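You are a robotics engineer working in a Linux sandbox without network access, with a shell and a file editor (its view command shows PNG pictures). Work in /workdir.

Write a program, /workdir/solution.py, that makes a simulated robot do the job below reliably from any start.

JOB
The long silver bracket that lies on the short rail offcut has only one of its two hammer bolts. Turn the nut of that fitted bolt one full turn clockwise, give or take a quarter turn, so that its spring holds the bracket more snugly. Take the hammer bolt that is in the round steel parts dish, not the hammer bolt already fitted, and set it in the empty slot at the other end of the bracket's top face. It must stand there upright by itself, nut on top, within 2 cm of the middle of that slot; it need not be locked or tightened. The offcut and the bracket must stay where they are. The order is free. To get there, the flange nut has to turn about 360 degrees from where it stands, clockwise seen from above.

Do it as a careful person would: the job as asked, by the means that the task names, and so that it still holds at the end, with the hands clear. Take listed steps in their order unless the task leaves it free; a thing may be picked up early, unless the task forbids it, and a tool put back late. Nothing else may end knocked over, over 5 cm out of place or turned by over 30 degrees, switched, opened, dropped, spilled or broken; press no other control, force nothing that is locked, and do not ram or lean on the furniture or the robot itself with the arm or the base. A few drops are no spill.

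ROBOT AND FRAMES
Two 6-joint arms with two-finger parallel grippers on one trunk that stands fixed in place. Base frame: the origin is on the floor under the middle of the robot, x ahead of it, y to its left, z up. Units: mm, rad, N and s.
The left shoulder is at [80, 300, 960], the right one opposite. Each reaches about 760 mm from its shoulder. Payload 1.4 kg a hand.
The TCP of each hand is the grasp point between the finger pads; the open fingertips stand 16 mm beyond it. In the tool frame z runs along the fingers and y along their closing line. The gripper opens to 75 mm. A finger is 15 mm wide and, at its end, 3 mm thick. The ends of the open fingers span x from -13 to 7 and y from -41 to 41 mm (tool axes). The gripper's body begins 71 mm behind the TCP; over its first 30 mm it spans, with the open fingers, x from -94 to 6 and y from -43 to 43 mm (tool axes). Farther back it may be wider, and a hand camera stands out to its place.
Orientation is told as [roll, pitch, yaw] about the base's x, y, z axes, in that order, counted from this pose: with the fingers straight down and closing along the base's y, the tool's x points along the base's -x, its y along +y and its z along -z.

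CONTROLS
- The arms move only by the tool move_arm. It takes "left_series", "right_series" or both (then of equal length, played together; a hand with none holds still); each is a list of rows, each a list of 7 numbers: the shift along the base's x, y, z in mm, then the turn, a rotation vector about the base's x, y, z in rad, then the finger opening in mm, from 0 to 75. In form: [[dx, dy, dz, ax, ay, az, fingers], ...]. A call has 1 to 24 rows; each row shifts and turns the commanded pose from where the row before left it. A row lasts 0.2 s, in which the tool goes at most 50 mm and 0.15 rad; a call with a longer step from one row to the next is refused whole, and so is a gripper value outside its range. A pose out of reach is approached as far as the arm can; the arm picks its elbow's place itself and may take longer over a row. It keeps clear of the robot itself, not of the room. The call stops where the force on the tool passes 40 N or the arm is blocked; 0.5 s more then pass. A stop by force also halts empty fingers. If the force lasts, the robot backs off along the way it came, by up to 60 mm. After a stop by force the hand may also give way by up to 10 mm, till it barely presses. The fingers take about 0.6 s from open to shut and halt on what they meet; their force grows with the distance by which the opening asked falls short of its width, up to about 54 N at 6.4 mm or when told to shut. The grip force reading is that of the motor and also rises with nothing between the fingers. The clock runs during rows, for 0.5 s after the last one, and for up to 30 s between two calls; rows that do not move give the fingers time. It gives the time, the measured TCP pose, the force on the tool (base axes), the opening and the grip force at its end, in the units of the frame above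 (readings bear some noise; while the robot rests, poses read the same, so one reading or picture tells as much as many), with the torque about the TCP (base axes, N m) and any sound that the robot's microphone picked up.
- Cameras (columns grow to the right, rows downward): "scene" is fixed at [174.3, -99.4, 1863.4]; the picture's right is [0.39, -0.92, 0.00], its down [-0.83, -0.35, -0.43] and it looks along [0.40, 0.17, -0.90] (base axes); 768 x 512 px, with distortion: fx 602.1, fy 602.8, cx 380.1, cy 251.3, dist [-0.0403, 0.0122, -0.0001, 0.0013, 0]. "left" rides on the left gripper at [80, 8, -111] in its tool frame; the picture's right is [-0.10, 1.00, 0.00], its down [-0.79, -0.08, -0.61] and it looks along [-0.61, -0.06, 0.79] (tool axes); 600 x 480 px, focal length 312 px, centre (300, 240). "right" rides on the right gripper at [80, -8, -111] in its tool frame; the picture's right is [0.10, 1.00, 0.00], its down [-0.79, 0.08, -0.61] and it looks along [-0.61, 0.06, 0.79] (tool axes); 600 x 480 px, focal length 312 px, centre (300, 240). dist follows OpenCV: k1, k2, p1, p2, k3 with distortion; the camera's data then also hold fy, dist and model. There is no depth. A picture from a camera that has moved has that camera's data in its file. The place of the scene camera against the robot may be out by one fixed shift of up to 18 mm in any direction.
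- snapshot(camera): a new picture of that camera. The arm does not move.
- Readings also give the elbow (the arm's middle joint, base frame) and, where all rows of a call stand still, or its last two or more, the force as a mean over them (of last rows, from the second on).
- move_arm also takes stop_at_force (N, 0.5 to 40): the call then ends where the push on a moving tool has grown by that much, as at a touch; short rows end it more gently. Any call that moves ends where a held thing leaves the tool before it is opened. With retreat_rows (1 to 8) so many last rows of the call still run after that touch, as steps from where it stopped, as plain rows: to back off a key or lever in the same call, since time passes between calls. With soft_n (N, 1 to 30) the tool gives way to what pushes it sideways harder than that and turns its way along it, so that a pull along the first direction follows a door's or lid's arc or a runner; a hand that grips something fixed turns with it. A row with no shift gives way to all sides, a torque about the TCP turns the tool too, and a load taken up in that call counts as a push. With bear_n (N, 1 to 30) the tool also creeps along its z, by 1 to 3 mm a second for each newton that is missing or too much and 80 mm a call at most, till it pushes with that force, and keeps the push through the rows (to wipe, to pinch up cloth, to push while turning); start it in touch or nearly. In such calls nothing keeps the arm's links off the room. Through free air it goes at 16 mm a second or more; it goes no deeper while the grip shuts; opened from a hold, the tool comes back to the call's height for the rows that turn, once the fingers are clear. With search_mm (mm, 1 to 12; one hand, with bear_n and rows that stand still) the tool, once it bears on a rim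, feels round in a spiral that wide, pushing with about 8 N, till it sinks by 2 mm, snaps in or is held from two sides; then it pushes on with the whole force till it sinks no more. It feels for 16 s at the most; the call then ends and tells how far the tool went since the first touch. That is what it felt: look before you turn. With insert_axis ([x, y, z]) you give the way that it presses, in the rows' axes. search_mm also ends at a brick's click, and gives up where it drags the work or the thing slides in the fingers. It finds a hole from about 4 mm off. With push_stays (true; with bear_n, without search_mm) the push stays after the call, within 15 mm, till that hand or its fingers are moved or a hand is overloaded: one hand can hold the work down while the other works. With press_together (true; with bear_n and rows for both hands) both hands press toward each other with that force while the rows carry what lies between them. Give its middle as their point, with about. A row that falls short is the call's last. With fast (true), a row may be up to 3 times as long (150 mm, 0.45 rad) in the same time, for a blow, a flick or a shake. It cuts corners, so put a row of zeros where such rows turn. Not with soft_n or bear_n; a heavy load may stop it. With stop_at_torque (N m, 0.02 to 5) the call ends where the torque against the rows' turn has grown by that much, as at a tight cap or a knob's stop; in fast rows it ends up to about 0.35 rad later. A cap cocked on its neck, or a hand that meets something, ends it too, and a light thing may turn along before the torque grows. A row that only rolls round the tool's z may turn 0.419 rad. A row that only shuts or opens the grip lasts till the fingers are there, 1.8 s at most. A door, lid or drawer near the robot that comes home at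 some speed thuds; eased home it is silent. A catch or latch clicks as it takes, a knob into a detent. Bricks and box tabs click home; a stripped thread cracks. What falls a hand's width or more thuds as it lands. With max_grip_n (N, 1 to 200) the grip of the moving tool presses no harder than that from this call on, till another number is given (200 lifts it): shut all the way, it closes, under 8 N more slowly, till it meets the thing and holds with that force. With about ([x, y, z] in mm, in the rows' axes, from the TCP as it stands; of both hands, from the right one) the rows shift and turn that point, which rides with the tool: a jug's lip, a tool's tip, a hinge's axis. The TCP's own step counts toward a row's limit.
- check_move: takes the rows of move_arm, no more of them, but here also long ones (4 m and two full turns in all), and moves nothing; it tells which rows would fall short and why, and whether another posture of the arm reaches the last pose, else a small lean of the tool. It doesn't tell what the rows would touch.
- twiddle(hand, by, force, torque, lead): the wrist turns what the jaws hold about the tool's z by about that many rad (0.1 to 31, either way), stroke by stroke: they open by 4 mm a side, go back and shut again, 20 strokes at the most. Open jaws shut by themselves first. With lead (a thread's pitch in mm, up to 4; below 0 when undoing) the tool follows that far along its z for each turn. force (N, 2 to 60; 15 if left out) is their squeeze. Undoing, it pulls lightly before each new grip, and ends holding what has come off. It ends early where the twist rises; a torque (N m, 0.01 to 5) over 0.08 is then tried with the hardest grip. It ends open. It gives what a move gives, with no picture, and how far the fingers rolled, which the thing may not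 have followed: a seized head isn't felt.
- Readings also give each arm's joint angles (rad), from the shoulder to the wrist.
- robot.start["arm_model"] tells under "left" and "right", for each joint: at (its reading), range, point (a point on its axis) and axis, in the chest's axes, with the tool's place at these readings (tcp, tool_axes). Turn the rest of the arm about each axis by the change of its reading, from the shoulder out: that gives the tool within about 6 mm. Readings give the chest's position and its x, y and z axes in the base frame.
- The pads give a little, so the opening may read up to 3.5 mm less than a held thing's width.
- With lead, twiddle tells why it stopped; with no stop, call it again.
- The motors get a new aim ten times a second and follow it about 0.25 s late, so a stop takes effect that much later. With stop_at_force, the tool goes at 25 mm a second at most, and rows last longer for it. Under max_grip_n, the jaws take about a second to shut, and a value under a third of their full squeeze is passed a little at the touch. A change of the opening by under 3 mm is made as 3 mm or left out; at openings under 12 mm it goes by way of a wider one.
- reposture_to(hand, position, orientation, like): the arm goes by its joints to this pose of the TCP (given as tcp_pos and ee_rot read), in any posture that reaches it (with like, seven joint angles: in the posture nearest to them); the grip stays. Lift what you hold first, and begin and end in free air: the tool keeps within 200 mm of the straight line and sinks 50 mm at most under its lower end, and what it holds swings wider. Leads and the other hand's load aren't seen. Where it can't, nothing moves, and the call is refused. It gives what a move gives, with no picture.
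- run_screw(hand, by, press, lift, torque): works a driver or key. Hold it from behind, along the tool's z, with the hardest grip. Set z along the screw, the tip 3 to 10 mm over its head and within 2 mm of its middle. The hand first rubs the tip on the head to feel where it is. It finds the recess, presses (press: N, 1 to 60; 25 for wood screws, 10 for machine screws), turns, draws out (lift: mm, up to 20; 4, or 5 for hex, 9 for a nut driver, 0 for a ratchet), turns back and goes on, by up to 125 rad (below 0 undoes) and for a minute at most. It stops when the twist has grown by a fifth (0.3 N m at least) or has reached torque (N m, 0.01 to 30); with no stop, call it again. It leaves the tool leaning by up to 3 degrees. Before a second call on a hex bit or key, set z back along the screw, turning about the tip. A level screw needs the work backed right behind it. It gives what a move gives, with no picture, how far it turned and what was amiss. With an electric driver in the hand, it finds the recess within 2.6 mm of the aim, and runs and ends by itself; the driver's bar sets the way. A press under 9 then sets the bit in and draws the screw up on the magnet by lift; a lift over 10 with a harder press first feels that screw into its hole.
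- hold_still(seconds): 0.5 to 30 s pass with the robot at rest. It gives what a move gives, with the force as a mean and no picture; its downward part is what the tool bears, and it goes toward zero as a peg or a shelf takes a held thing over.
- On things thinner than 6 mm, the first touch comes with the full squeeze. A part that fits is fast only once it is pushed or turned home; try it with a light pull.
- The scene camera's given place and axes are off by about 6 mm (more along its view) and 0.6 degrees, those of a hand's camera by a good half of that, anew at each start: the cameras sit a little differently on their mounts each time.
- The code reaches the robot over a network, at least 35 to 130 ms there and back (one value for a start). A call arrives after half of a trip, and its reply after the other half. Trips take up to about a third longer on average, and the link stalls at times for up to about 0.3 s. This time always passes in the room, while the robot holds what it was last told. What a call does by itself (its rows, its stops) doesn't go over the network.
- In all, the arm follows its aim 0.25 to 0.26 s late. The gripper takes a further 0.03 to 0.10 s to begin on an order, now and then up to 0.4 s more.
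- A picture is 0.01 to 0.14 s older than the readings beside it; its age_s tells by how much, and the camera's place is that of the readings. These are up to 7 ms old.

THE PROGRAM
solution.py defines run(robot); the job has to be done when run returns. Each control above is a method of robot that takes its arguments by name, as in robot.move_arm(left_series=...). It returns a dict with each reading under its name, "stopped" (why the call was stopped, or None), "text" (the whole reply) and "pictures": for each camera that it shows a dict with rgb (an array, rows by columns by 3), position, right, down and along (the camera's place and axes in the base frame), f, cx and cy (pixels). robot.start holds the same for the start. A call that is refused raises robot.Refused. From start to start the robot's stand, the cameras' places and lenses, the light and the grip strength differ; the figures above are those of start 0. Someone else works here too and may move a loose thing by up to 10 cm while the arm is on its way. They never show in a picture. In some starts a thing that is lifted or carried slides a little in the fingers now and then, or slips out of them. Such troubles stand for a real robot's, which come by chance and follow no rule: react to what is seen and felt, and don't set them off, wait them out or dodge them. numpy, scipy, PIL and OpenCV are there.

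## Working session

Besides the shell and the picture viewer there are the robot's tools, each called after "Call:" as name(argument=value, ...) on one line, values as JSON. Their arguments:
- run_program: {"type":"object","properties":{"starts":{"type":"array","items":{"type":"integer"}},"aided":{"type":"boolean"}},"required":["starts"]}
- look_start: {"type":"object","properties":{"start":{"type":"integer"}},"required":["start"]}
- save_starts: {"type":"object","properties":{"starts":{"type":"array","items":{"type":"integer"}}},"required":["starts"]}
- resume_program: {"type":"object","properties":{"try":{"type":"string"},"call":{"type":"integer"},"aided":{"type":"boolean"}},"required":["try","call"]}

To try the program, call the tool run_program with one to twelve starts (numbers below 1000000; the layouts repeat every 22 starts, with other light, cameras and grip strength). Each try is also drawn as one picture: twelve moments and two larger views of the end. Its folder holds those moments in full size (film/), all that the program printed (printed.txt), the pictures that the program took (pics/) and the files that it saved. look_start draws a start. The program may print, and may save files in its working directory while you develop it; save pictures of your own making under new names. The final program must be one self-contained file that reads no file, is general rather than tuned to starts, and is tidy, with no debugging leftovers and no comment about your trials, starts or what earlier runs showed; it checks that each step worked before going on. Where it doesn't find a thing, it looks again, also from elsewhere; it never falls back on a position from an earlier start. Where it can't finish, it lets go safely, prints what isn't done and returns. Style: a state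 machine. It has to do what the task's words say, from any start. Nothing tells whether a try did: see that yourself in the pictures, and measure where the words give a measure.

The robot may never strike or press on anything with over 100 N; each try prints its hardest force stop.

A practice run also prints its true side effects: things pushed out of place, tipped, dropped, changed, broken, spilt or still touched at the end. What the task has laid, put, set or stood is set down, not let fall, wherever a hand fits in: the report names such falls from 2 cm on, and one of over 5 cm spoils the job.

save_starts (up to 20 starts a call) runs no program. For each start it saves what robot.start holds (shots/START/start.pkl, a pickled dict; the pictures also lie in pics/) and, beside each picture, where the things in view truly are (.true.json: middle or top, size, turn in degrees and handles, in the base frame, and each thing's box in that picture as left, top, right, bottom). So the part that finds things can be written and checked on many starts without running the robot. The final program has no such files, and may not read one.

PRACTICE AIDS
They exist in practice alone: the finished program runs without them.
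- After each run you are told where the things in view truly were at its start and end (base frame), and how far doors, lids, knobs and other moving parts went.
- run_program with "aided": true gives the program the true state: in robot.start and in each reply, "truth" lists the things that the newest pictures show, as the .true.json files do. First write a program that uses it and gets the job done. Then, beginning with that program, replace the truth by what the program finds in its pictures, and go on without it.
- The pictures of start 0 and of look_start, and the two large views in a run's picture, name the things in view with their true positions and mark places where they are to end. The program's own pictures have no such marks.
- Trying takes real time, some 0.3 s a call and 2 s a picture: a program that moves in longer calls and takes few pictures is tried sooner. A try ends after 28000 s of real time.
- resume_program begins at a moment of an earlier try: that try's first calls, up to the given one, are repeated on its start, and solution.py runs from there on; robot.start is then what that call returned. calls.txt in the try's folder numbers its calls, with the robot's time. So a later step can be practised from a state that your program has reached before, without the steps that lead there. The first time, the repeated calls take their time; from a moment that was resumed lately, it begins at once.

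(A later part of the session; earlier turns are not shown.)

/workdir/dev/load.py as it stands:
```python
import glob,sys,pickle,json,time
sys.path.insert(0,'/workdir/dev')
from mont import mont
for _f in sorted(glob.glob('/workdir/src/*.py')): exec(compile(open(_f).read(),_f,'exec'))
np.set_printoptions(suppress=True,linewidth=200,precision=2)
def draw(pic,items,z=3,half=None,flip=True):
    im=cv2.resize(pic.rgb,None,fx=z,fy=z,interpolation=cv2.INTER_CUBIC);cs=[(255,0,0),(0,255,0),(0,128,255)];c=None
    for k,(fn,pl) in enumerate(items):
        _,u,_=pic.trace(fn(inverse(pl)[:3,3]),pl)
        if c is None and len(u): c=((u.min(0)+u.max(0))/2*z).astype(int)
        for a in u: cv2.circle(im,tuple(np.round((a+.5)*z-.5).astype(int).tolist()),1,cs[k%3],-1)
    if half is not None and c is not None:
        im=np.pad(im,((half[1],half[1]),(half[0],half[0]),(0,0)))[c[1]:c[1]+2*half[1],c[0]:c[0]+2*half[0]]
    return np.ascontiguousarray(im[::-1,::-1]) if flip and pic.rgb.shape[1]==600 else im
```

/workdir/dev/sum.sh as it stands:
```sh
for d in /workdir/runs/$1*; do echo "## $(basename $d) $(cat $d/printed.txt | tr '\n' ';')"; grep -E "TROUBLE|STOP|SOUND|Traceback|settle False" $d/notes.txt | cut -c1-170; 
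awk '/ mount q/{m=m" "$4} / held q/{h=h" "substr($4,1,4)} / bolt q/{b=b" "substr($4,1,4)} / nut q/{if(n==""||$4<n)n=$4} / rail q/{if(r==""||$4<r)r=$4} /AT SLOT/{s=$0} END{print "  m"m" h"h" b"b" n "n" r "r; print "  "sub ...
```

Call:
run_program(starts=[44,47,50,66,69,72,11000,11003,11006,220000,220003,220006])

```text
start 44: the program ran to its end; ended at 219 s after 127 calls; force stops 0; side effects: none; picture: runs/025_start44/film.png
truly, at the start (base frame, mm): flange nut middle [585.0, 212.0, 976.0], turned to 0.0 degrees (shut 0.0, open 1438.0); hammer bolt middle [610.0, -70.0, 890.0], turned 180.0 degrees; long bracket middle [569.0, 162.0, 916.0], turned 90.0 degrees; rail offcut middle [585.0, 212.0, 900.0], turned 90.0 degrees; hammer bolt middle [585.0, 212.0, 962.0], turned -180.0 degrees; sprung washer middle [585.0, 212.0, 961.0], slid to 11.0 (shut 0.0, open 18.0); sprung washer middle [610.0, -70.0, 878.0], slid to -0.0 (shut 0.0, open 18.0); flange nut middle [610.0, -70.0, 904.0], turned to 0.0 degrees (shut 0.0, open 1438.0); steel parts dish middle [610.0, -70.0, 871.0], turned 180.0 degrees; ring spanner middle [797.0, 304.0, 854.0], turned -168.0 degrees; marker pen middle [810.0, 220.0, 859.0], turned -155.0 degrees; short bracket middle [770.0, 80.0, 856.0], turned -110.0 degrees
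truly, at the end (base frame, mm): flange nut middle [584.0, 212.0, 974.0], turned to 364.4 degrees (shut 0.0, open 1438.0); hammer bolt middle [583.0, 111.0, 976.0], turned -180.0 degrees; long bracket middle [569.0, 162.0, 916.0], turned 90.0 degrees; sprung washer middle [584.0, 212.0, 961.0], slid to 11.0 (shut 0.0, open 18.0); hammer bolt middle [584.0, 212.0, 962.0], turned -180.0 degrees; rail offcut middle [585.0, 212.0, 900.0], turned 90.0 degrees; flange nut middle [583.0, 111.0, 990.0], turned to 0.1 degrees (shut 0.0, open 1438.0); sprung washer middle [583.0, 111.0, 964.0], slid to -0.0 (shut 0.0, open 18.0); steel parts dish middle [610.0, -70.0, 871.0], turned 180.0 degrees
truly, parts that move: flange nut turns from 0 (shut) to 1438 (open) degrees: 0 at the start, 0 to 65 on the way, 65 at the end; sprung washer slides from 0 (shut) to 18 (open) mm: 11 at the start, -0 to 11 on the way, -0 at the end; flange nut turns from 0 (shut) to 1438 (open) degrees: 0 at the start, 0 to 0 on the way, 0 at the end; flange nut turns from 0 (shut) to 1438 (open) degrees: 66.5 at the start, 66.5 to 97 on the way, 97 at the end; flange nut turns from 0 (shut) to 1438 (open) degrees: 127.2 at the start, 127.2 to 309.4 on the way, 309.4 at the end; flange nut turns from 0 (shut) to 1438 (open) degrees: 336.9 at the start, 336.9 to 364.4 on the way, 364.4 at the end; flange nut turns from 0 (shut) to 1438 (open) degrees: 0 at the start, 0 to 0 on the way, 0 at the end; flange nut turns from 0 (shut) to 1438 (open) degrees: 0 at the start, 0 to 0 on the way, 0 at the end

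start 47: the program ran to its end; ended at 213 s after 127 calls; force stops 0; side effects: none; picture: runs/025_start47/film.png
truly, at the start (base frame, mm): flange nut middle [585.0, 212.0, 976.0], turned to 0.0 degrees (shut 0.0, open 1438.0); hammer bolt middle [610.0, -70.0, 890.0], turned 180.0 degrees; long bracket middle [569.0, 162.0, 916.0], turned 90.0 degrees; rail offcut middle [585.0, 212.0, 900.0], turned 90.0 degrees; hammer bolt middle [585.0, 212.0, 962.0], turned -180.0 degrees; sprung washer middle [585.0, 212.0, 961.0], slid to 11.0 (shut 0.0, open 18.0); sprung washer middle [610.0, -70.0, 878.0], slid to -0.0 (shut 0.0, open 18.0); flange nut middle [610.0, -70.0, 904.0], turned to 0.0 degrees (shut 0.0, open 1438.0); steel parts dish middle [610.0, -70.0, 871.0], turned 180.0 degrees; ring spanner middle [797.0, 304.0, 854.0], turned -168.0 degrees; marker pen middle [810.0, 220.0, 859.0], turned -155.0 degrees; short bracket middle [770.0, 80.0, 856.0], turned -110.0 degrees
truly, at the end (base frame, mm): flange nut middle [584.0, 212.0, 974.0], turned to 363.5 degrees (shut 0.0, open 1438.0); hammer bolt middle [582.0, 112.0, 976.0], turned 179.0 degrees; long bracket middle [569.0, 162.0, 916.0], turned 90.0 degrees; sprung washer middle [584.0, 212.0, 961.0], slid to 11.0 (shut 0.0, open 18.0); hammer bolt middle [584.0, 212.0, 962.0], turned -178.0 degrees; rail offcut middle [585.0, 212.0, 900.0], turned 90.0 degrees; flange nut middle [582.0, 112.0, 990.0], turned to 1.2 degrees (shut 0.0, open 1438.0); sprung washer middle [582.0, 112.0, 964.0], slid to -0.0 (shut 0.0, open 18.0); steel parts dish middle [610.0, -70.0, 871.0], turned 180.0 degrees
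truly, parts that move: flange nut turns from 0 (shut) to 1438 (open) degrees: 0 at the start, 0 to 96.3 on the way, 96.3 at the end; sprung washer slides from 0 (shut) to 18 (open) mm: 11 at the start, -0 to 11 on the way, -0 at the end; flange nut turns from 0 (shut) to 1438 (open) degrees: 0 at the start, 0 to 0 on the way, 0 at the end; flange nut turns from 0 (shut) to 1438 (open) degrees: 126.5 at the start, 126.5 to 186.2 on the way, 186.2 at the end; flange nut turns from 0 (shut) to 1438 (open) degrees: 189.4 at the start, 189.4 to 308.7 on the way, 308.7 at the end; flange nut turns from 0 (shut) to 1438 (open) degrees: 307 at the start, 307 to 363.6 on the way, 363.5 at the end; flange nut turns from 0 (shut) to 1438 (open) degrees: 0 at the start, 0 to 0 on the way, 0 at the end; flange nut turns from 0 (shut) to 1438 (open) degrees: 0 at the start, 0 to 0 on the way, 0 at the end

start 50: the program ran to its end; ended at 327 s after 199 calls; force stops 0; side effects: none; picture: runs/025_start50/film.png
truly, at the start (base frame, mm): flange nut middle [585.0, 212.0, 976.0], turned to 0.0 degrees (shut 0.0, open 1438.0); hammer bolt middle [610.0, -70.0, 890.0], turned 180.0 degrees; long bracket middle [569.0, 162.0, 916.0], turned 90.0 degrees; rail offcut middle [585.0, 212.0, 900.0], turned 90.0 degrees; hammer bolt middle [585.0, 212.0, 962.0], turned -180.0 degrees; sprung washer middle [585.0, 212.0, 961.0], slid to 11.0 (shut 0.0, open 18.0); sprung washer middle [610.0, -70.0, 878.0], slid to -0.0 (shut 0.0, open 18.0); flange nut middle [610.0, -70.0, 904.0], turned to 0.0 degrees (shut 0.0, open 1438.0); steel parts dish middle [610.0, -70.0, 871.0], turned 180.0 degrees; ring spanner middle [797.0, 304.0, 854.0], turned -168.0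 degrees; marker pen middle [810.0, 220.0, 859.0], turned -155.0 degrees; short bracket middle [770.0, 80.0, 856.0], turned -110.0 degrees
truly, at the end (base frame, mm): flange nut middle [585.0, 212.0, 974.0], turned to 359.6 degrees (shut 0.0, open 1438.0); hammer bolt middle [582.0, 111.0, 976.0], turned -180.0 degrees; long bracket middle [569.0, 162.0, 916.0], turned 90.0 degrees; sprung washer middle [585.0, 212.0, 961.0], slid to 11.0 (shut 0.0, open 18.0); hammer bolt middle [585.0, 212.0, 962.0], turned 179.0 degrees; rail offcut middle [585.0, 212.0, 900.0], turned 90.0 degrees; flange nut middle [582.0, 111.0, 990.0], turned to 0.0 degrees (shut 0.0, open 1438.0); sprung washer middle [582.0, 111.0, 964.0], slid to -0.0 (shut 0.0, open 18.0); steel parts dish middle [610.0, -70.0, 871.0], turned -180.0 degrees
truly, parts that move: flange nut turns from 0 (shut) to 1438 (open) degrees: 0 at the start, 0 to 95.3 on the way, 95.3 at the end; sprung washer slides from 0 (shut) to 18 (open) mm: 11 at the start, -0 to 11 on the way, -0 at the end; flange nut turns from 0 (shut) to 1438 (open) degrees: 0 at the start, 0 to 0 on the way, -0 at the end; flange nut turns from 0 (shut) to 1438 (open) degrees: 126.2 at the start, 126.2 to 304.2 on the way, 304.2 at the end; flange nut turns from 0 (shut) to 1438 (open) degrees: 331.8 at the start, 331.8 to 359.6 on the way, 359.6 at the end; flange nut turns from 0 (shut) to 1438 (open) degrees: 0 at the start, 0 to 0 on the way, 0 at the end; flange nut turns from 0 (shut) to 1438 (open) degrees: 0 at the start, 0 to 0 on the way, 0 at the end; flange nut turns from 0 (shut) to 1438 (open) degrees: 0 at the start, 0 to 0 on the way, 0 at the end
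Trouble: the spare bolt is not seen
Trouble: the spare bolt is not seen

start 66: the program ran to its end; ended at 232 s after 138 calls; force stops 0; side effects: none; picture: runs/025_start66/film.png
truly, at the start (base frame, mm): flange nut middle [585.0, 212.0, 976.0], turned to 0.0 degrees (shut 0.0, open 1438.0); hammer bolt middle [610.0, -70.0, 890.0], turned 180.0 degrees; long bracket middle [569.0, 162.0, 916.0], turned 90.0 degrees; rail offcut middle [585.0, 212.0, 900.0], turned 90.0 degrees; hammer bolt middle [585.0, 212.0, 962.0], turned -180.0 degrees; sprung washer middle [585.0, 212.0, 961.0], slid to 11.0 (shut 0.0, open 18.0); sprung washer middle [610.0, -70.0, 878.0], slid to -0.0 (shut 0.0, open 18.0); flange nut middle [610.0, -70.0, 904.0], turned to 0.0 degrees (shut 0.0, open 1438.0); steel parts dish middle [610.0, -70.0, 871.0], turned 180.0 degrees; ring spanner middle [797.0, 304.0, 854.0], turned -168.0 degrees; marker pen middle [810.0, 220.0, 859.0], turned -155.0 degrees; short bracket middle [770.0, 80.0, 856.0], turned -110.0 degrees
truly, at the end (base frame, mm): flange nut middle [585.0, 212.0, 974.0], turned to 360.6 degrees (shut 0.0, open 1438.0); hammer bolt middle [582.0, 111.0, 976.0], turned 180.0 degrees; long bracket middle [569.0, 162.0, 916.0], turned 90.0 degrees; sprung washer middle [585.0, 212.0, 961.0], slid to 11.0 (shut 0.0, open 18.0); hammer bolt middle [585.0, 212.0, 962.0], turned 179.0 degrees; rail offcut middle [585.0, 212.0, 900.0], turned 90.0 degrees; flange nut middle [582.0, 111.0, 990.0], turned to 0.0 degrees (shut 0.0, open 1438.0); sprung washer middle [582.0, 111.0, 964.0], slid to -0.0 (shut 0.0, open 18.0); steel parts dish middle [610.0, -70.0, 871.0], turned -180.0 degrees
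truly, parts that move: flange nut turns from 0 (shut) to 1438 (open) degrees: 0 at the start, 0 to 96.1 on the way, 96.1 at the end; sprung washer slides from 0 (shut) to 18 (open) mm: 11 at the start, -0 to 11 on the way, -0 at the end; flange nut turns from 0 (shut) to 1438 (open) degrees: 0 at the start, 0 to 0 on the way, -0 at the end; flange nut turns from 0 (shut) to 1438 (open) degrees: 126.1 at the start, 126.1 to 306.8 on the way, 306.8 at the end; flange nut turns from 0 (shut) to 1438 (open) degrees: 333.4 at the start, 333.4 to 360.6 on the way, 360.6 at the end; flange nut turns from 0 (shut) to 1438 (open) degrees: 0 at the start, 0 to 0 on the way, 0 at the end; flange nut turns from 0 (shut) to 1438 (open) degrees: 0 at the start, 0 to 0 on the way, 0 at the end; flange nut turns from 0 (shut) to 1438 (open) degrees: 0 at the start, 0 to 0 on the way, 0 at the end

start 69: the program ran to its end; ended at 235 s after 141 calls; force stops 0; side effects: none; picture: runs/025_start69/film.png
truly, at the start (base frame, mm): flange nut middle [585.0, 212.0, 976.0], turned to 0.0 degrees (shut 0.0, open 1438.0); hammer bolt middle [610.0, -70.0, 890.0], turned 180.0 degrees; long bracket middle [569.0, 162.0, 916.0], turned 90.0 degrees; rail offcut middle [585.0, 212.0, 900.0], turned 90.0 degrees; hammer bolt middle [585.0, 212.0, 962.0], turned -180.0 degrees; sprung washer middle [585.0, 212.0, 961.0], slid to 11.0 (shut 0.0, open 18.0); sprung washer middle [610.0, -70.0, 878.0], slid to -0.0 (shut 0.0, open 18.0); flange nut middle [610.0, -70.0, 904.0], turned to 0.0 degrees (shut 0.0, open 1438.0); steel parts dish middle [610.0, -70.0, 871.0], turned 180.0 degrees; ring spanner middle [797.0, 304.0, 854.0], turned -168.0 degrees;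 marker pen middle [810.0, 220.0, 859.0], turned -155.0 degrees; short bracket middle [770.0, 80.0, 856.0], turned -110.0 degrees
truly, at the end (base frame, mm): flange nut middle [585.0, 212.0, 974.0], turned to 360.3 degrees (shut 0.0, open 1438.0); hammer bolt middle [582.0, 111.0, 976.0], turned 180.0 degrees; long bracket middle [569.0, 162.0, 916.0], turned 90.0 degrees; sprung washer middle [585.0, 212.0, 961.0], slid to 11.0 (shut 0.0, open 18.0); hammer bolt middle [585.0, 212.0, 962.0], turned 179.0 degrees; rail offcut middle [585.0, 212.0, 900.0], turned 90.0 degrees; flange nut middle [582.0, 111.0, 990.0], turned to 0.2 degrees (shut 0.0, open 1438.0); sprung washer middle [582.0, 111.0, 964.0], slid to -0.0 (shut 0.0, open 18.0); steel parts dish middle [610.0, -70.0, 871.0], turned -180.0 degrees
truly, parts that move: flange nut turns from 0 (shut) to 1438 (open) degrees: 0 at the start, 0 to 97.2 on the way, 97.2 at the end; sprung washer slides from 0 (shut) to 18 (open) mm: 11 at the start, -0 to 11 on the way, -0 at the end; flange nut turns from 0 (shut) to 1438 (open) degrees: 0 at the start, 0 to 0 on the way, -0 at the end; flange nut turns from 0 (shut) to 1438 (open) degrees: 126 at the start, 126 to 308.4 on the way, 308.4 at the end; flange nut turns from 0 (shut) to 1438 (open) degrees: 334.6 at the start, 334.6 to 360.3 on the way, 360.3 at the end; flange nut turns from 0 (shut) to 1438 (open) degrees: 0 at the start, 0 to 0 on the way, 0 at the end; flange nut turns from 0 (shut) to 1438 (open) degrees: 0 at the start, 0 to 0 on the way, 0 at the end; flange nut turns from 0 (shut) to 1438 (open) degrees: 0 at the start, 0 to 0 on the way, 0 at the end

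start 72: the program ran to its end; ended at 226 s after 136 calls; force stops 0; side effects: none; picture: runs/025_start72/film.png
truly, at the start (base frame, mm): flange nut middle [585.0, 212.0, 976.0], turned to 0.0 degrees (shut 0.0, open 1438.0); hammer bolt middle [610.0, -70.0, 890.0], turned 180.0 degrees; long bracket middle [569.0, 162.0, 916.0], turned 90.0 degrees; rail offcut middle [585.0, 212.0, 900.0], turned 90.0 degrees; hammer bolt middle [585.0, 212.0, 962.0], turned -180.0 degrees; sprung washer middle [585.0, 212.0, 961.0], slid to 11.0 (shut 0.0, open 18.0); sprung washer middle [610.0, -70.0, 878.0], slid to -0.0 (shut 0.0, open 18.0); flange nut middle [610.0, -70.0, 904.0], turned to 0.0 degrees (shut 0.0, open 1438.0); steel parts dish middle [610.0, -70.0, 871.0], turned 180.0 degrees; ring spanner middle [797.0, 304.0, 854.0], turned -168.0 degrees; marker pen middle [810.0, 220.0, 859.0], turned -155.0 degrees; short bracket middle [770.0, 80.0, 856.0], turned -110.0 degrees
truly, at the end (base frame, mm): flange nut middle [585.0, 212.0, 974.0], turned to 362.8 degrees (shut 0.0, open 1438.0); hammer bolt middle [582.0, 111.0, 976.0], turned -180.0 degrees; long bracket middle [569.0, 162.0, 916.0], turned 90.0 degrees; sprung washer middle [585.0, 212.0, 961.0], slid to 11.0 (shut 0.0, open 18.0); hammer bolt middle [585.0, 212.0, 962.0], turned 180.0 degrees; rail offcut middle [585.0, 212.0, 900.0], turned 90.0 degrees; flange nut middle [582.0, 111.0, 990.0], turned to 0.0 degrees (shut 0.0, open 1438.0); sprung washer middle [582.0, 111.0, 964.0], slid to -0.0 (shut 0.0, open 18.0); steel parts dish middle [610.0, -70.0, 871.0], turned -180.0 degrees
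truly, parts that move: flange nut turns from 0 (shut) to 1438 (open) degrees: 0 at the start, 0 to 97.4 on the way, 97.4 at the end; sprung washer slides from 0 (shut) to 18 (open) mm: 11 at the start, -0 to 11 on the way, -0 at the end; flange nut turns from 0 (shut) to 1438 (open) degrees: 0 at the start, 0 to 0 on the way, -0 at the end; flange nut turns from 0 (shut) to 1438 (open) degrees: 127.8 at the start, 127.8 to 310.1 on the way, 310.1 at the end; flange nut turns from 0 (shut) to 1438 (open) degrees: 311.9 at the start, 311.9 to 362.8 on the way, 362.8 at the end; flange nut turns from 0 (shut) to 1438 (open) degrees: 0 at the start, 0 to 0 on the way, 0 at the end; flange nut turns from 0 (shut) to 1438 (open) degrees: 0 at the start, 0 to 0 on the way, 0 at the end; flange nut turns from 0 (shut) to 1438 (open) degrees: 0 at the start, 0 to 0 on the way, 0 at the end

start 11000: the program ran to its end; ended at 227 s after 132 calls; force stops 0; side effects: none; picture: runs/025_start11000/film.png
truly, at the start (base frame, mm): flange nut middle [585.0, 212.0, 976.0], turned to 0.0 degrees (shut 0.0, open 1438.0); hammer bolt middle [610.0, -70.0, 890.0], turned 180.0 degrees; long bracket middle [569.0, 162.0, 916.0], turned 90.0 degrees; rail offcut middle [585.0, 212.0, 900.0], turned 90.0 degrees; hammer bolt middle [585.0, 212.0, 962.0], turned -180.0 degrees; sprung washer middle [585.0, 212.0, 961.0], slid to 11.0 (shut 0.0, open 18.0); sprung washer middle [610.0, -70.0, 878.0], slid to -0.0 (shut 0.0, open 18.0); flange nut middle [610.0, -70.0, 904.0], turned to 0.0 degrees (shut 0.0, open 1438.0); steel parts dish middle [610.0, -70.0, 871.0], turned 180.0 degrees; ring spanner middle [797.0, 304.0, 854.0], turned -168.0 degrees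; marker pen middle [810.0, 220.0, 859.0], turned -155.0 degrees; short bracket middle [770.0, 80.0, 856.0], turned -110.0 degrees
truly, at the end (base frame, mm): flange nut middle [585.0, 212.0, 974.0], turned to 360.7 degrees (shut 0.0, open 1438.0); hammer bolt middle [583.0, 112.0, 976.0], turned -179.0 degrees; long bracket middle [569.0, 162.0, 916.0], turned 90.0 degrees; sprung washer middle [585.0, 212.0, 961.0], slid to 11.0 (shut 0.0, open 18.0); hammer bolt middle [585.0, 212.0, 962.0], turned 180.0 degrees; rail offcut middle [585.0, 212.0, 900.0], turned 90.0 degrees; flange nut middle [583.0, 112.0, 990.0], turned to 0.0 degrees (shut 0.0, open 1438.0); sprung washer middle [583.0, 112.0, 964.0], slid to -0.0 (shut 0.0, open 18.0); steel parts dish middle [610.0, -70.0, 871.0], turned -180.0 degrees
truly, parts that move: flange nut turns from 0 (shut) to 1438 (open) degrees: 0 at the start, 0 to 96.2 on the way, 96.2 at the end; sprung washer slides from 0 (shut) to 18 (open) mm: 11 at the start, -0 to 11 on the way, -0 at the end; flange nut turns from 0 (shut) to 1438 (open) degrees: 0 at the start, 0 to 0 on the way, -0 at the end; flange nut turns from 0 (shut) to 1438 (open) degrees: 126.8 at the start, 126.8 to 308.5 on the way, 308.5 at the end; flange nut turns from 0 (shut) to 1438 (open) degrees: 334.9 at the start, 334.9 to 360.8 on the way, 360.7 at the end; flange nut turns from 0 (shut) to 1438 (open) degrees: 0 at the start, 0 to 0 on the way, 0 at the end; flange nut turns from 0 (shut) to 1438 (open) degrees: 0 at the start, 0 to 0 on the way, 0 at the end; flange nut turns from 0 (shut) to 1438 (open) degrees: 0 at the start, 0 to 0 on the way, 0 at the end

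start 11003: the program ran to its end; ended at 235 s after 139 calls; force stops 0; side effects: none; picture: runs/025_start11003/film.png
truly, at the start (base frame, mm): flange nut middle [585.0, 212.0, 976.0], turned to 0.0 degrees (shut 0.0, open 1438.0); hammer bolt middle [610.0, -70.0, 890.0], turned 180.0 degrees; long bracket middle [569.0, 162.0, 916.0], turned 90.0 degrees; rail offcut middle [585.0, 212.0, 900.0], turned 90.0 degrees; hammer bolt middle [585.0, 212.0, 962.0], turned -180.0 degrees; sprung washer middle [585.0, 212.0, 961.0], slid to 11.0 (shut 0.0, open 18.0); sprung washer middle [610.0, -70.0, 878.0], slid to -0.0 (shut 0.0, open 18.0); flange nut middle [610.0, -70.0, 904.0], turned to 0.0 degrees (shut 0.0, open 1438.0); steel parts dish middle [610.0, -70.0, 871.0], turned 180.0 degrees; ring spanner middle [797.0, 304.0, 854.0], turned -168.0 degrees; marker pen middle [810.0, 220.0, 859.0], turned -155.0 degrees; short bracket middle [770.0, 80.0, 856.0], turned -110.0 degrees
truly, at the end (base frame, mm): flange nut middle [585.0, 212.0, 974.0], turned to 362.5 degrees (shut 0.0, open 1438.0); hammer bolt middle [583.0, 112.0, 976.0], turned 180.0 degrees; long bracket middle [569.0, 162.0, 916.0], turned 90.0 degrees; sprung washer middle [585.0, 212.0, 961.0], slid to 11.0 (shut 0.0, open 18.0); hammer bolt middle [585.0, 212.0, 962.0], turned 179.0 degrees; rail offcut middle [585.0, 212.0, 900.0], turned 90.0 degrees; flange nut middle [583.0, 112.0, 990.0], turned to 0.8 degrees (shut 0.0, open 1438.0); sprung washer middle [583.0, 112.0, 964.0], slid to -0.0 (shut 0.0, open 18.0); steel parts dish middle [610.0, -70.0, 871.0], turned -180.0 degrees
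truly, parts that move: flange nut turns from 0 (shut) to 1438 (open) degrees: 0 at the start, 0 to 95.3 on the way, 95.3 at the end; sprung washer slides from 0 (shut) to 18 (open) mm: 11 at the start, -0 to 11 on the way, -0 at the end; flange nut turns from 0 (shut) to 1438 (open) degrees: 0 at the start, 0 to 0.2 on the way, 0.2 at the end; flange nut turns from 0 (shut) to 1438 (open) degrees: 124.7 at the start, 124.7 to 306.8 on the way, 306.8 at the end; flange nut turns from 0 (shut) to 1438 (open) degrees: 334.6 at the start, 334.6 to 362.5 on the way, 362.5 at the end; flange nut turns from 0 (shut) to 1438 (open) degrees: 0.2 at the start, 0.2 to 0.2 on the way, 0.2 at the end; flange nut turns from 0 (shut) to 1438 (open) degrees: 0.2 at the start, 0.2 to 0.2 on the way, 0.2 at the end; flange nut turns from 0 (shut) to 1438 (open) degrees: 0.2 at the start, 0.2 to 0.2 on the way, 0.2 at the end

start 11006: the program ran to its end; ended at 277 s after 172 calls; force stops 0; side effects: none; picture: runs/025_start11006/film.png
truly, at the start (base frame, mm): flange nut middle [585.0, 212.0, 976.0], turned to 0.0 degrees (shut 0.0, open 1438.0); hammer bolt middle [610.0, -70.0, 890.0], turned 180.0 degrees; long bracket middle [569.0, 162.0, 916.0], turned 90.0 degrees; rail offcut middle [585.0, 212.0, 900.0], turned 90.0 degrees; hammer bolt middle [585.0, 212.0, 962.0], turned -180.0 degrees; sprung washer middle [585.0, 212.0, 961.0], slid to 11.0 (shut 0.0, open 18.0); sprung washer middle [610.0, -70.0, 878.0], slid to -0.0 (shut 0.0, open 18.0); flange nut middle [610.0, -70.0, 904.0], turned to 0.0 degrees (shut 0.0, open 1438.0); steel parts dish middle [610.0, -70.0, 871.0], turned 180.0 degrees; ring spanner middle [797.0, 304.0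, 854.0], turned -168.0 degrees; marker pen middle [810.0, 220.0, 859.0], turned -155.0 degrees; short bracket middle [770.0, 80.0, 856.0], turned -110.0 degrees
truly, at the end (base frame, mm): flange nut middle [584.0, 212.0, 974.0], turned to 367.4 degrees (shut 0.0, open 1438.0); hammer bolt middle [582.0, 111.0, 976.0], turned 180.0 degrees; long bracket middle [569.0, 162.0, 916.0], turned 90.0 degrees; sprung washer middle [584.0, 212.0, 961.0], slid to 11.0 (shut 0.0, open 18.0); hammer bolt middle [584.0, 212.0, 962.0], turned -175.0 degrees; rail offcut middle [585.0, 212.0, 900.0], turned 90.0 degrees; flange nut middle [582.0, 111.0, 990.0], turned to 0.1 degrees (shut 0.0, open 1438.0); sprung washer middle [582.0, 111.0, 964.0], slid to -0.0 (shut 0.0, open 18.0); steel parts dish middle [610.0, -70.0, 871.0], turned -180.0 degrees
truly, parts that move: flange nut turns from 0 (shut) to 1438 (open) degrees: 0 at the start, 0 to 97.5 on the way, 97.5 at the end; sprung washer slides from 0 (shut) to 18 (open) mm: 11 at the start, -0 to 11 on the way, -0 at the end; flange nut turns from 0 (shut) to 1438 (open) degrees: 0 at the start, 0 to 0 on the way, 0 at the end; flange nut turns from 0 (shut) to 1438 (open) degrees: 128.4 at the start, 128.4 to 188.7 on the way, 188.7 at the end; flange nut turns from 0 (shut) to 1438 (open) degrees: 202.6 at the start, 202.6 to 289 on the way, 289 at the end; flange nut turns from 0 (shut) to 1438 (open) degrees: 314.3 at the start, 314.3 to 367.5 on the way, 367.4 at the end; flange nut turns from 0 (shut) to 1438 (open) degrees: -0 at the start, -0 to -0 on the way, -0 at the end; flange nut turns from 0 (shut) to 1438 (open) degrees: 0 at the start, 0 to 0 on the way, 0 at the end
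Trouble: the spare bolt is not seen

start 220000: the program ran to its end; ended at 352 s after 216 calls; force stops 0; side effects: none; picture: runs/025_start220000/film.png
truly, at the start (base frame, mm): flange nut middle [585.0, 212.0, 976.0], turned to 0.0 degrees (shut 0.0, open 1438.0); hammer bolt middle [610.0, -70.0, 890.0], turned 180.0 degrees; long bracket middle [569.0, 162.0, 916.0], turned 90.0 degrees; rail offcut middle [585.0, 212.0, 900.0], turned 90.0 degrees; hammer bolt middle [585.0, 212.0, 962.0], turned -180.0 degrees; sprung washer middle [585.0, 212.0, 961.0], slid to 11.0 (shut 0.0, open 18.0); sprung washer middle [610.0, -70.0, 878.0], slid to -0.0 (shut 0.0, open 18.0); flange nut middle [610.0, -70.0, 904.0], turned to 0.0 degrees (shut 0.0, open 1438.0); steel parts dish middle [610.0, -70.0, 871.0], turned 180.0 degrees; ring spanner middle [797.0, 304.0, 854.0], turned -168.0 degrees; marker pen middle [810.0, 220.0, 859.0], turned -155.0 degrees; short bracket middle [770.0, 80.0, 856.0], turned -110.0 degrees
truly, at the end (base frame, mm): flange nut middle [585.0, 212.0, 974.0], turned to 358.7 degrees (shut 0.0, open 1438.0); hammer bolt middle [582.0, 111.0, 976.0], turned -180.0 degrees; long bracket middle [569.0, 162.0, 916.0], turned 90.0 degrees; sprung washer middle [585.0, 212.0, 961.0], slid to 11.0 (shut 0.0, open 18.0); hammer bolt middle [585.0, 212.0, 962.0], turned 179.0 degrees; rail offcut middle [585.0, 212.0, 900.0], turned 90.0 degrees; flange nut middle [582.0, 111.0, 990.0], turned to 0.0 degrees (shut 0.0, open 1438.0); sprung washer middle [582.0, 111.0, 964.0], slid to -0.0 (shut 0.0, open 18.0); steel parts dish middle [610.0, -70.0, 871.0], turned -180.0 degrees
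truly, parts that move: flange nut turns from 0 (shut) to 1438 (open) degrees: 0 at the start, 0 to 97.1 on the way, 97.1 at the end; sprung washer slides from 0 (shut) to 18 (open) mm: 11 at the start, -0 to 11 on the way, -0 at the end; flange nut turns from 0 (shut) to 1438 (open) degrees: 0 at the start, 0 to 0 on the way, -0 at the end; flange nut turns from 0 (shut) to 1438 (open) degrees: 126.7 at the start, 126.7 to 307.3 on the way, 307.3 at the end; flange nut turns from 0 (shut) to 1438 (open) degrees: 333.2 at the start, 333.2 to 358.8 on the way, 358.7 at the end; flange nut turns from 0 (shut) to 1438 (open) degrees: 0 at the start, 0 to 0 on the way, 0 at the end; flange nut turns from 0 (shut) to 1438 (open) degrees: 0 at the start, 0 to 0 on the way, 0 at the end; flange nut turns from 0 (shut) to 1438 (open) degrees: 0 at the start, 0 to 0 on the way, 0 at the end
Trouble: the spare bolt is not seen
Trouble: the spare bolt is not seen
Trouble: the spare bolt is not seen

start 220003: the program ran to its end; ended at 231 s after 139 calls; force stops 0; side effects: none; picture: runs/025_start220003/film.png
truly, at the start (base frame, mm): flange nut middle [585.0, 212.0, 976.0], turned to 0.0 degrees (shut 0.0, open 1438.0); hammer bolt middle [610.0, -70.0, 890.0], turned 180.0 degrees; long bracket middle [569.0, 162.0, 916.0], turned 90.0 degrees; rail offcut middle [585.0, 212.0, 900.0], turned 90.0 degrees; hammer bolt middle [585.0, 212.0, 962.0], turned -180.0 degrees; sprung washer middle [585.0, 212.0, 961.0], slid to 11.0 (shut 0.0, open 18.0); sprung washer middle [610.0, -70.0, 878.0], slid to -0.0 (shut 0.0, open 18.0); flange nut middle [610.0, -70.0, 904.0], turned to 0.0 degrees (shut 0.0, open 1438.0); steel parts dish middle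 [610.0, -70.0, 871.0], turned 180.0 degrees; ring spanner middle [797.0, 304.0, 854.0], turned -168.0 degrees; marker pen middle [810.0, 220.0, 859.0], turned -155.0 degrees; short bracket middle [770.0, 80.0, 856.0], turned -110.0 degrees
truly, at the end (base frame, mm): flange nut middle [585.0, 212.0, 974.0], turned to 361.5 degrees (shut 0.0, open 1438.0); hammer bolt middle [583.0, 112.0, 976.0], turned 180.0 degrees; long bracket middle [569.0, 162.0, 916.0], turned 90.0 degrees; sprung washer middle [585.0, 212.0, 961.0], slid to 11.0 (shut 0.0, open 18.0); hammer bolt middle [585.0, 212.0, 962.0], turned 179.0 degrees; rail offcut middle [585.0, 212.0, 900.0], turned 90.0 degrees; flange nut middle [583.0, 112.0, 990.0], turned to 0.1 degrees (shut 0.0, open 1438.0); sprung washer middle [583.0, 112.0, 964.0], slid to -0.0 (shut 0.0, open 18.0); steel parts dish middle [610.0, -70.0, 871.0], turned -180.0 degrees
truly, parts that move: flange nut turns from 0 (shut) to 1438 (open) degrees: 0 at the start, 0 to 95.6 on the way, 95.6 at the end; sprung washer slides from 0 (shut) to 18 (open) mm: 11 at the start, -0 to 11 on the way, -0 at the end; flange nut turns from 0 (shut) to 1438 (open) degrees: 0 at the start, 0 to 0 on the way, -0 at the end; flange nut turns from 0 (shut) to 1438 (open) degrees: 125.6 at the start, 125.6 to 306.7 on the way, 306.7 at the end; flange nut turns from 0 (shut) to 1438 (open) degrees: 334.1 at the start, 334.1 to 361.5 on the way, 361.5 at the end; flange nut turns from 0 (shut) to 1438 (open) degrees: 0 at the start, 0 to 0 on the way, 0 at the end; flange nut turns from 0 (shut) to 1438 (open) degrees: 0 at the start, 0 to 0 on the way, 0 at the end; flange nut turns from 0 (shut) to 1438 (open) degrees: 0 at the start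, 0 to 0 on the way, 0 at the end

start 220006: the program ran to its end; ended at 228 s after 137 calls; force stops 0; side effects: none; picture: runs/025_start220006/film.png
truly, at the start (base frame, mm): flange nut middle [585.0, 212.0, 976.0], turned to 0.0 degrees (shut 0.0, open 1438.0); hammer bolt middle [610.0, -70.0, 890.0], turned 180.0 degrees; long bracket middle [569.0, 162.0, 916.0], turned 90.0 degrees; rail offcut middle [585.0, 212.0, 900.0], turned 90.0 degrees; hammer bolt middle [585.0, 212.0, 962.0], turned -180.0 degrees; sprung washer middle [585.0, 212.0, 961.0], slid to 11.0 (shut 0.0, open 18.0); sprung washer middle [610.0, -70.0, 878.0], slid to -0.0 (shut 0.0, open 18.0); flange nut middle [610.0, -70.0, 904.0], turned to 0.0 degrees (shut 0.0, open 1438.0); steel parts dish middle [610.0, -70.0, 871.0], turned 180.0 degrees; ring spanner middle [797.0, 304.0, 854.0], turned -168.0 degrees; marker pen middle [810.0, 220.0, 859.0], turned -155.0 degrees; short bracket middle [770.0, 80.0, 856.0], turned -110.0 degrees
truly, at the end (base frame, mm): flange nut middle [584.0, 212.0, 974.0], turned to 361.6 degrees (shut 0.0, open 1438.0); hammer bolt middle [583.0, 111.0, 976.0], turned -180.0 degrees; long bracket middle [569.0, 162.0, 916.0], turned 90.0 degrees; sprung washer middle [584.0, 212.0, 961.0], slid to 11.0 (shut 0.0, open 18.0); hammer bolt middle [584.0, 212.0, 962.0], turned -180.0 degrees; rail offcut middle [585.0, 212.0, 900.0], turned 90.0 degrees; flange nut middle [583.0, 111.0, 990.0], turned to 0.1 degrees (shut 0.0, open 1438.0); sprung washer middle [583.0, 111.0, 964.0], slid to -0.0 (shut 0.0, open 18.0); steel parts dish middle [610.0, -70.0, 871.0], turned -180.0 degrees
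truly, parts that move: flange nut turns from 0 (shut) to 1438 (open) degrees: 0 at the start, 0 to 98.6 on the way, 98.6 at the end; sprung washer slides from 0 (shut) to 18 (open) mm: 11 at the start, -0 to 11 on the way, -0 at the end; flange nut turns from 0 (shut) to 1438 (open) degrees: 0 at the start, 0 to 0 on the way, 0 at the end; flange nut turns from 0 (shut) to 1438 (open) degrees: 128.6 at the start, 128.6 to 188.4 on the way, 188.4 at the end; flange nut turns from 0 (shut) to 1438 (open) degrees: 190.6 at the start, 190.6 to 308.7 on the way, 308.7 at the end; flange nut turns from 0 (shut) to 1438 (open) degrees: 335.2 at the start, 335.2 to 361.6 on the way, 361.6 at the end; flange nut turns from 0 (shut) to 1438 (open) degrees: -0 at the start, -0 to -0 on the way, -0 at the end; flange nut turns from 0 (shut) to 1438 (open) degrees: 0 at the start, 0 to 0 on the way, 0 at the end
```

```bash
cd /workdir; sh dev/sum.sh 025; grep -nE "==|bolt q|TROUBLE|settle|jaws|plan" runs/025_start220000/notes.txt | sed -n '/find_bolt/,$p' | cut -c1-120 | head -60
```

```text
## 025_start11000 
  m 0.79/106 0.84/106 h 0.43 0.44 0.43 0.45 b 0.53 0.58 0.48 0.45 0.50 0.58 n 0.43/91 r 0.51/329
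  [123] AT SLOT [-15.42  -4.56  -8.5 ] [18.52  6.69 -3.78] [ 4.17 -6.5  -1.  ] [
## 025_start11003 
  m 0.75/106 0.75/106 h 0.40 0.44 0.40 0.38 b 0.52 0.58 0.44 0.39 0.50 0.48 n 0.44/84 r 0.51/372
  [130] AT SLOT [-15.94  -4.91  -8.12] [18.19  6.5  -5.74] [ 2.33 -3.19 -0.9 ] [
## 025_start11006 Trouble: the spare bolt is not seen;
[116] TROUBLE in see_standing_bolt the spare bolt is not seen q 0.00/0
  m 0.74/106 0.81/106 h 0.45 0.46 0.44 0.50 b 0.62 0.58 0.43 0.42 0.59 0.58 0.45 0.45 0.44 0.50 n 0.34/91 r 0.43/281
  [163] AT SLOT [-16.67  -6.39  -7.43] [17.48  5.08 -6.1 ] [ 1.9  -1.58 -0.85] [
## 025_start220000 Trouble: the spare bolt is not seen;Trouble: the spare bolt is not seen;Trouble: the spare bolt is not seen;
[109] TROUBLE in see_standing_bolt the spare bolt is not seen q 0.00/0
[138] TROUBLE in see_standing_bolt the spare bolt is not seen q 0.00/0
[165] TROUBLE in see_standing_bolt the spare bolt is not seen q 0.26/41
  m 0.79/106 0.74/106 h 0.41 0.40 0.33 0.43 b 0.50 0.54 0.41 0.41 0.53 0.57 0.42 0.43 0.52 0.52 0.42 0.35 0.49 0.55 0.42 0.38 0.37 0.46 n 0.42/91 r 0.44/358
  [207] AT SLOT [-15.16  -5.5   -8.44] [18.9   6.28 -6.49] [ 2.15 -2.54 -0.33] [
## 025_start220003 
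  m 0.76/106 0.78/106 h 0.40 0.43 0.39 0.41 b 0.50 0.56 0.48 0.41 0.44 0.46 0.50 n 0.44/91 r 0.48/373
  [130] AT SLOT [-13.84  -4.92  -8.48] [19.84  6.61 -2.68] [ 4.96 -8.08 -0.37] [
## 025_start220006 
  m 0.73/106 0.74/106 h 0.43 0.43 0.39 0.45 b 0.56 0.59 0.44 0.42 0.44 0.43 0.44 n 0.45/91 r 0.51/343
  [128] AT SLOT [-15.04  -6.06  -8.25] [18.98  5.38 -4.84] [ 2.52 -4.87 -0.82] [
## 025_start44 
  m 0.76/106 0.82/106 h 0.50 0.54 0.53 0.52 b 0.58 0.60 0.45 0.45 0.51 0.57 n 0.44/85 r 0.53/329
  [118] AT SLOT [-15.6   -6.28  -7.46] [18.42  5.27 -4.62] [ 1.58 -4.24 -0.72] [
## 025_start47 
  m 0.77/106 0.81/106 h 0.48 0.51 0.47 0.52 b 0.59 0.64 0.56 0.52 0.58 0.60 n 0.43/84 r 0.52/354
  [118] AT SLOT [-15.35  -5.17  -8.49] [18.86  6.11 -6.72] [ 2.26 -2.21 -1.15] [
## 025_start50 Trouble: the spare bolt is not seen;Trouble: the spare bolt is not seen;
[30] settle False [-0.23 -0.92  1.85] elbow 0.99
[115] TROUBLE in see_standing_bolt the spare bolt is not seen q 0.00/0
[147] TROUBLE in see_standing_bolt the spare bolt is not seen q 0.00/0
  m 0.79/106 0.83/106 h 0.50 0.49 0.46 0.47 b 0.65 0.62 0.47 0.48 0.43 0.62 0.63 0.49 0.47 0.47 0.66 0.61 0.49 0.42 0.38 0.51 n 0.45/84 r 0.55/319
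  [190] AT SLOT [-15.68  -5.79  -8.53] [18.29  6.02 -5.95] [ 1.99 -3.64 -0.25] [
## 025_start66 
[125] settle False [0.33 1.05 3.47] elbow 1.02
  m 0.78/106 0.82/106 h 0.47 0.45 0.41 0.45 b 0.53 0.59 0.45 0.45 0.49 0.52 n 0.46/85 r 0.55/321
  [129] AT SLOT [-16.11  -5.93  -8.31] [17.9   5.92 -6.54] [ 2.29 -2.18 -0.21] [
## 025_start69 
[20] settle False [-0.42  0.47 -2.95] elbow 0.95
  m 0.79/106 0.77/106 h 0.42 0.45 0.40 0.44 b 0.52 0.57 0.46 0.42 0.49 0.50 n 0.45/84 r 0.51/335
  [132] AT SLOT [-14.01  -4.33  -8.46] [19.86  7.   -3.48] [ 3.87 -7.03 -0.83] [
## 025_start72 
  m 0.78/106 0.76/106 h 0.42 0.42 0.37 0.43 b 0.53 0.56 0.42 0.37 0.48 0.47 n 0.44/85 r 0.44/344
  [127] AT SLOT [-16.76  -5.95  -8.05] [17.29  5.59 -5.39] [ 1.85 -3.83 -0.73] [
107:[82] == find_bolt
109:[84] jaws 75 75.10 [0.3, 1.0, -1.4] [0.01, -0.02, -0.04] []
115:[90] bolt q 0.50/84 [612.46 -69.15 867.65] vs slot [  28.59 -183.25  -94.91] lean 0.0 []
116:[90] == approach_bolt
118:[94] bolt q 0.54/84 [613.96 -66.4  867.  ] vs slot [  30.09 -180.5   -95.55] lean 0.0 []
120:[94] plan right 66.00 11.16
122:[98] bolt q 0.41/131 [613.31 -63.23 867.43] vs slot [  29.44 -177.33  -95.12] lean 0.0 []
124:[101] bolt q 0.41/85 [614.06 -62.36 865.89] vs slot [  30.18 -176.45  -96.66] lean 0.0 []
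125:[101] == grip_bolt
126:[107] settle True [ 0.33 -0.56 -0.71] elbow 1.67
127:[109] TROUBLE in see_standing_bolt the spare bolt is not seen q 0.00/0
128:[109] == recover
130:[112] jaws 54 53.90 [-0.6, -0.3, 0.1] [0.01, -0.04, 0.02] []
131:[112] == survey
133:[114] jaws 75 75.10 [-2.8, 0.2, -2.9] [-0.03, -0.07, -0.03] []
135:[115] == find_bolt
137:[117] jaws 75 75.10 [1.3, 0.0, 0.2] [-0.05, 0.0, -0.05] []
142:[123] bolt q 0.53/84 [612.58 -68.78 867.83] vs slot [  28.71 -182.88  -94.72] lean 0.0 []
143:[123] == approach_bolt
145:[126] bolt q 0.57/84 [614.05 -66.2  867.25] vs slot [  30.18 -180.3   -95.3 ] lean 0.0 []
147:[126] plan right 66.00 11.14
149:[129] bolt q 0.42/131 [613.06 -63.16 867.82] vs slot [  29.18 -177.26  -94.73] lean 0.0 []
151:[132] bolt q 0.43/78 [612.99 -62.54 866.5 ] vs slot [  29.11 -176.64  -96.05] lean 0.0 []
152:[132] == grip_bolt
153:[136] settle True [ 0.73 -0.5  -0.15] elbow 1.68
154:[138] TROUBLE in see_standing_bolt the spare bolt is not seen q 0.00/0
155:[138] == recover
157:[141] jaws 54 53.90 [-1.4, -0.6, -0.1] [0.01, 0.0, -0.01] []
158:[141] == survey
160:[143] jaws 75 75.10 [0.0, 0.6, -0.8] [0.01, 0.02, -0.05] []
162:[144] == find_bolt
164:[146] jaws 75 75.10 [2.7, -0.8, 2.0] [-0.03, 0.03, 0.01] []
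169:[152] bolt q 0.52/84 [613.01 -68.57 867.32] vs slot [  29.14 -182.67  -95.24] lean 0.0 []
170:[152] == approach_bolt
172:[156] bolt q 0.52/84 [614.47 -66.06 866.98] vs slot [  30.6  -180.16  -95.57] lean 0.0 []
174:[156] plan right 66.00 11.49
176:[159] bolt q 0.42/131 [613.58 -62.96 867.27] vs slot [  29.7  -177.05  -95.28] lean 0.0 []
178:[162] bolt q 0.35/87 [613.09 -63.07 865.85] vs slot [  29.21 -177.17  -96.7 ] lean 0.0 []
179:[162] == grip_bolt
180:[163] settle True [-0.45 -0.46 -0.7 ] elbow 1.67
181:[165] TROUBLE in see_standing_bolt the spare bolt is not seen q 0.26/41
182:[165] == recover
184:[168] jaws 54 53.90 [0.9, -0.4, 0.9] [-0.02, 0.02, 0.01] []
185:[168] == survey
187:[170] jaws 75 75.10 [-1.5, 0.4, -1.1] [-0.03, -0.05, -0.02] []
189:[171] == find_bolt
191:[173] jaws 75 75.10 [1.4, 0.2, -1.1] [-0.01, 0.02, -0.05] []
196:[179] bolt q 0.49/84 [613.16 -69.06 867.47] vs slot [  29.29 -183.16  -95.09] lean 0.0 []
197:[179] == approach_bolt
199:[182] bolt q 0.55/84 [614.64 -65.81 866.44] vs slot [  30.77 -179.91  -96.11] lean 0.0 []
201:[182] plan right 66.00 12.83
203:[185] bolt q 0.42/131 [613.12 -63.29 867.26] vs slot [  29.24 -177.39  -95.29] lean 0.0 []
205:[188] bolt q 0.38/78 [612.84 -62.79 866.29] vs slot [  28.96 -176.89  -96.26] lean 0.0 []
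206:[188] == grip_bolt
207:[189] settle True [ 0.62  0.37 -0.72] elbow 1.68
208:[191] bolt q 0.37/22 [613.01 -62.86 866.  ] vs slot [  29.13 -176.96  -96.55] lean 0.0 []
209:[192] jaws 0 16.80 [0.0, -0.2, 0.8] [-0.04, 0.14, 0.04] []
210:[192] == lift_bolt
212:[195] == carry_bolt
218:[199] == aim_bolt
```

```bash
cd /workdir/dev && python3 show.py 1.0 0 25.220000:101 25.220000:109 25.220000:165 25.220000:191 25.50:115 25.11006:116
```

```text
(no output)
```

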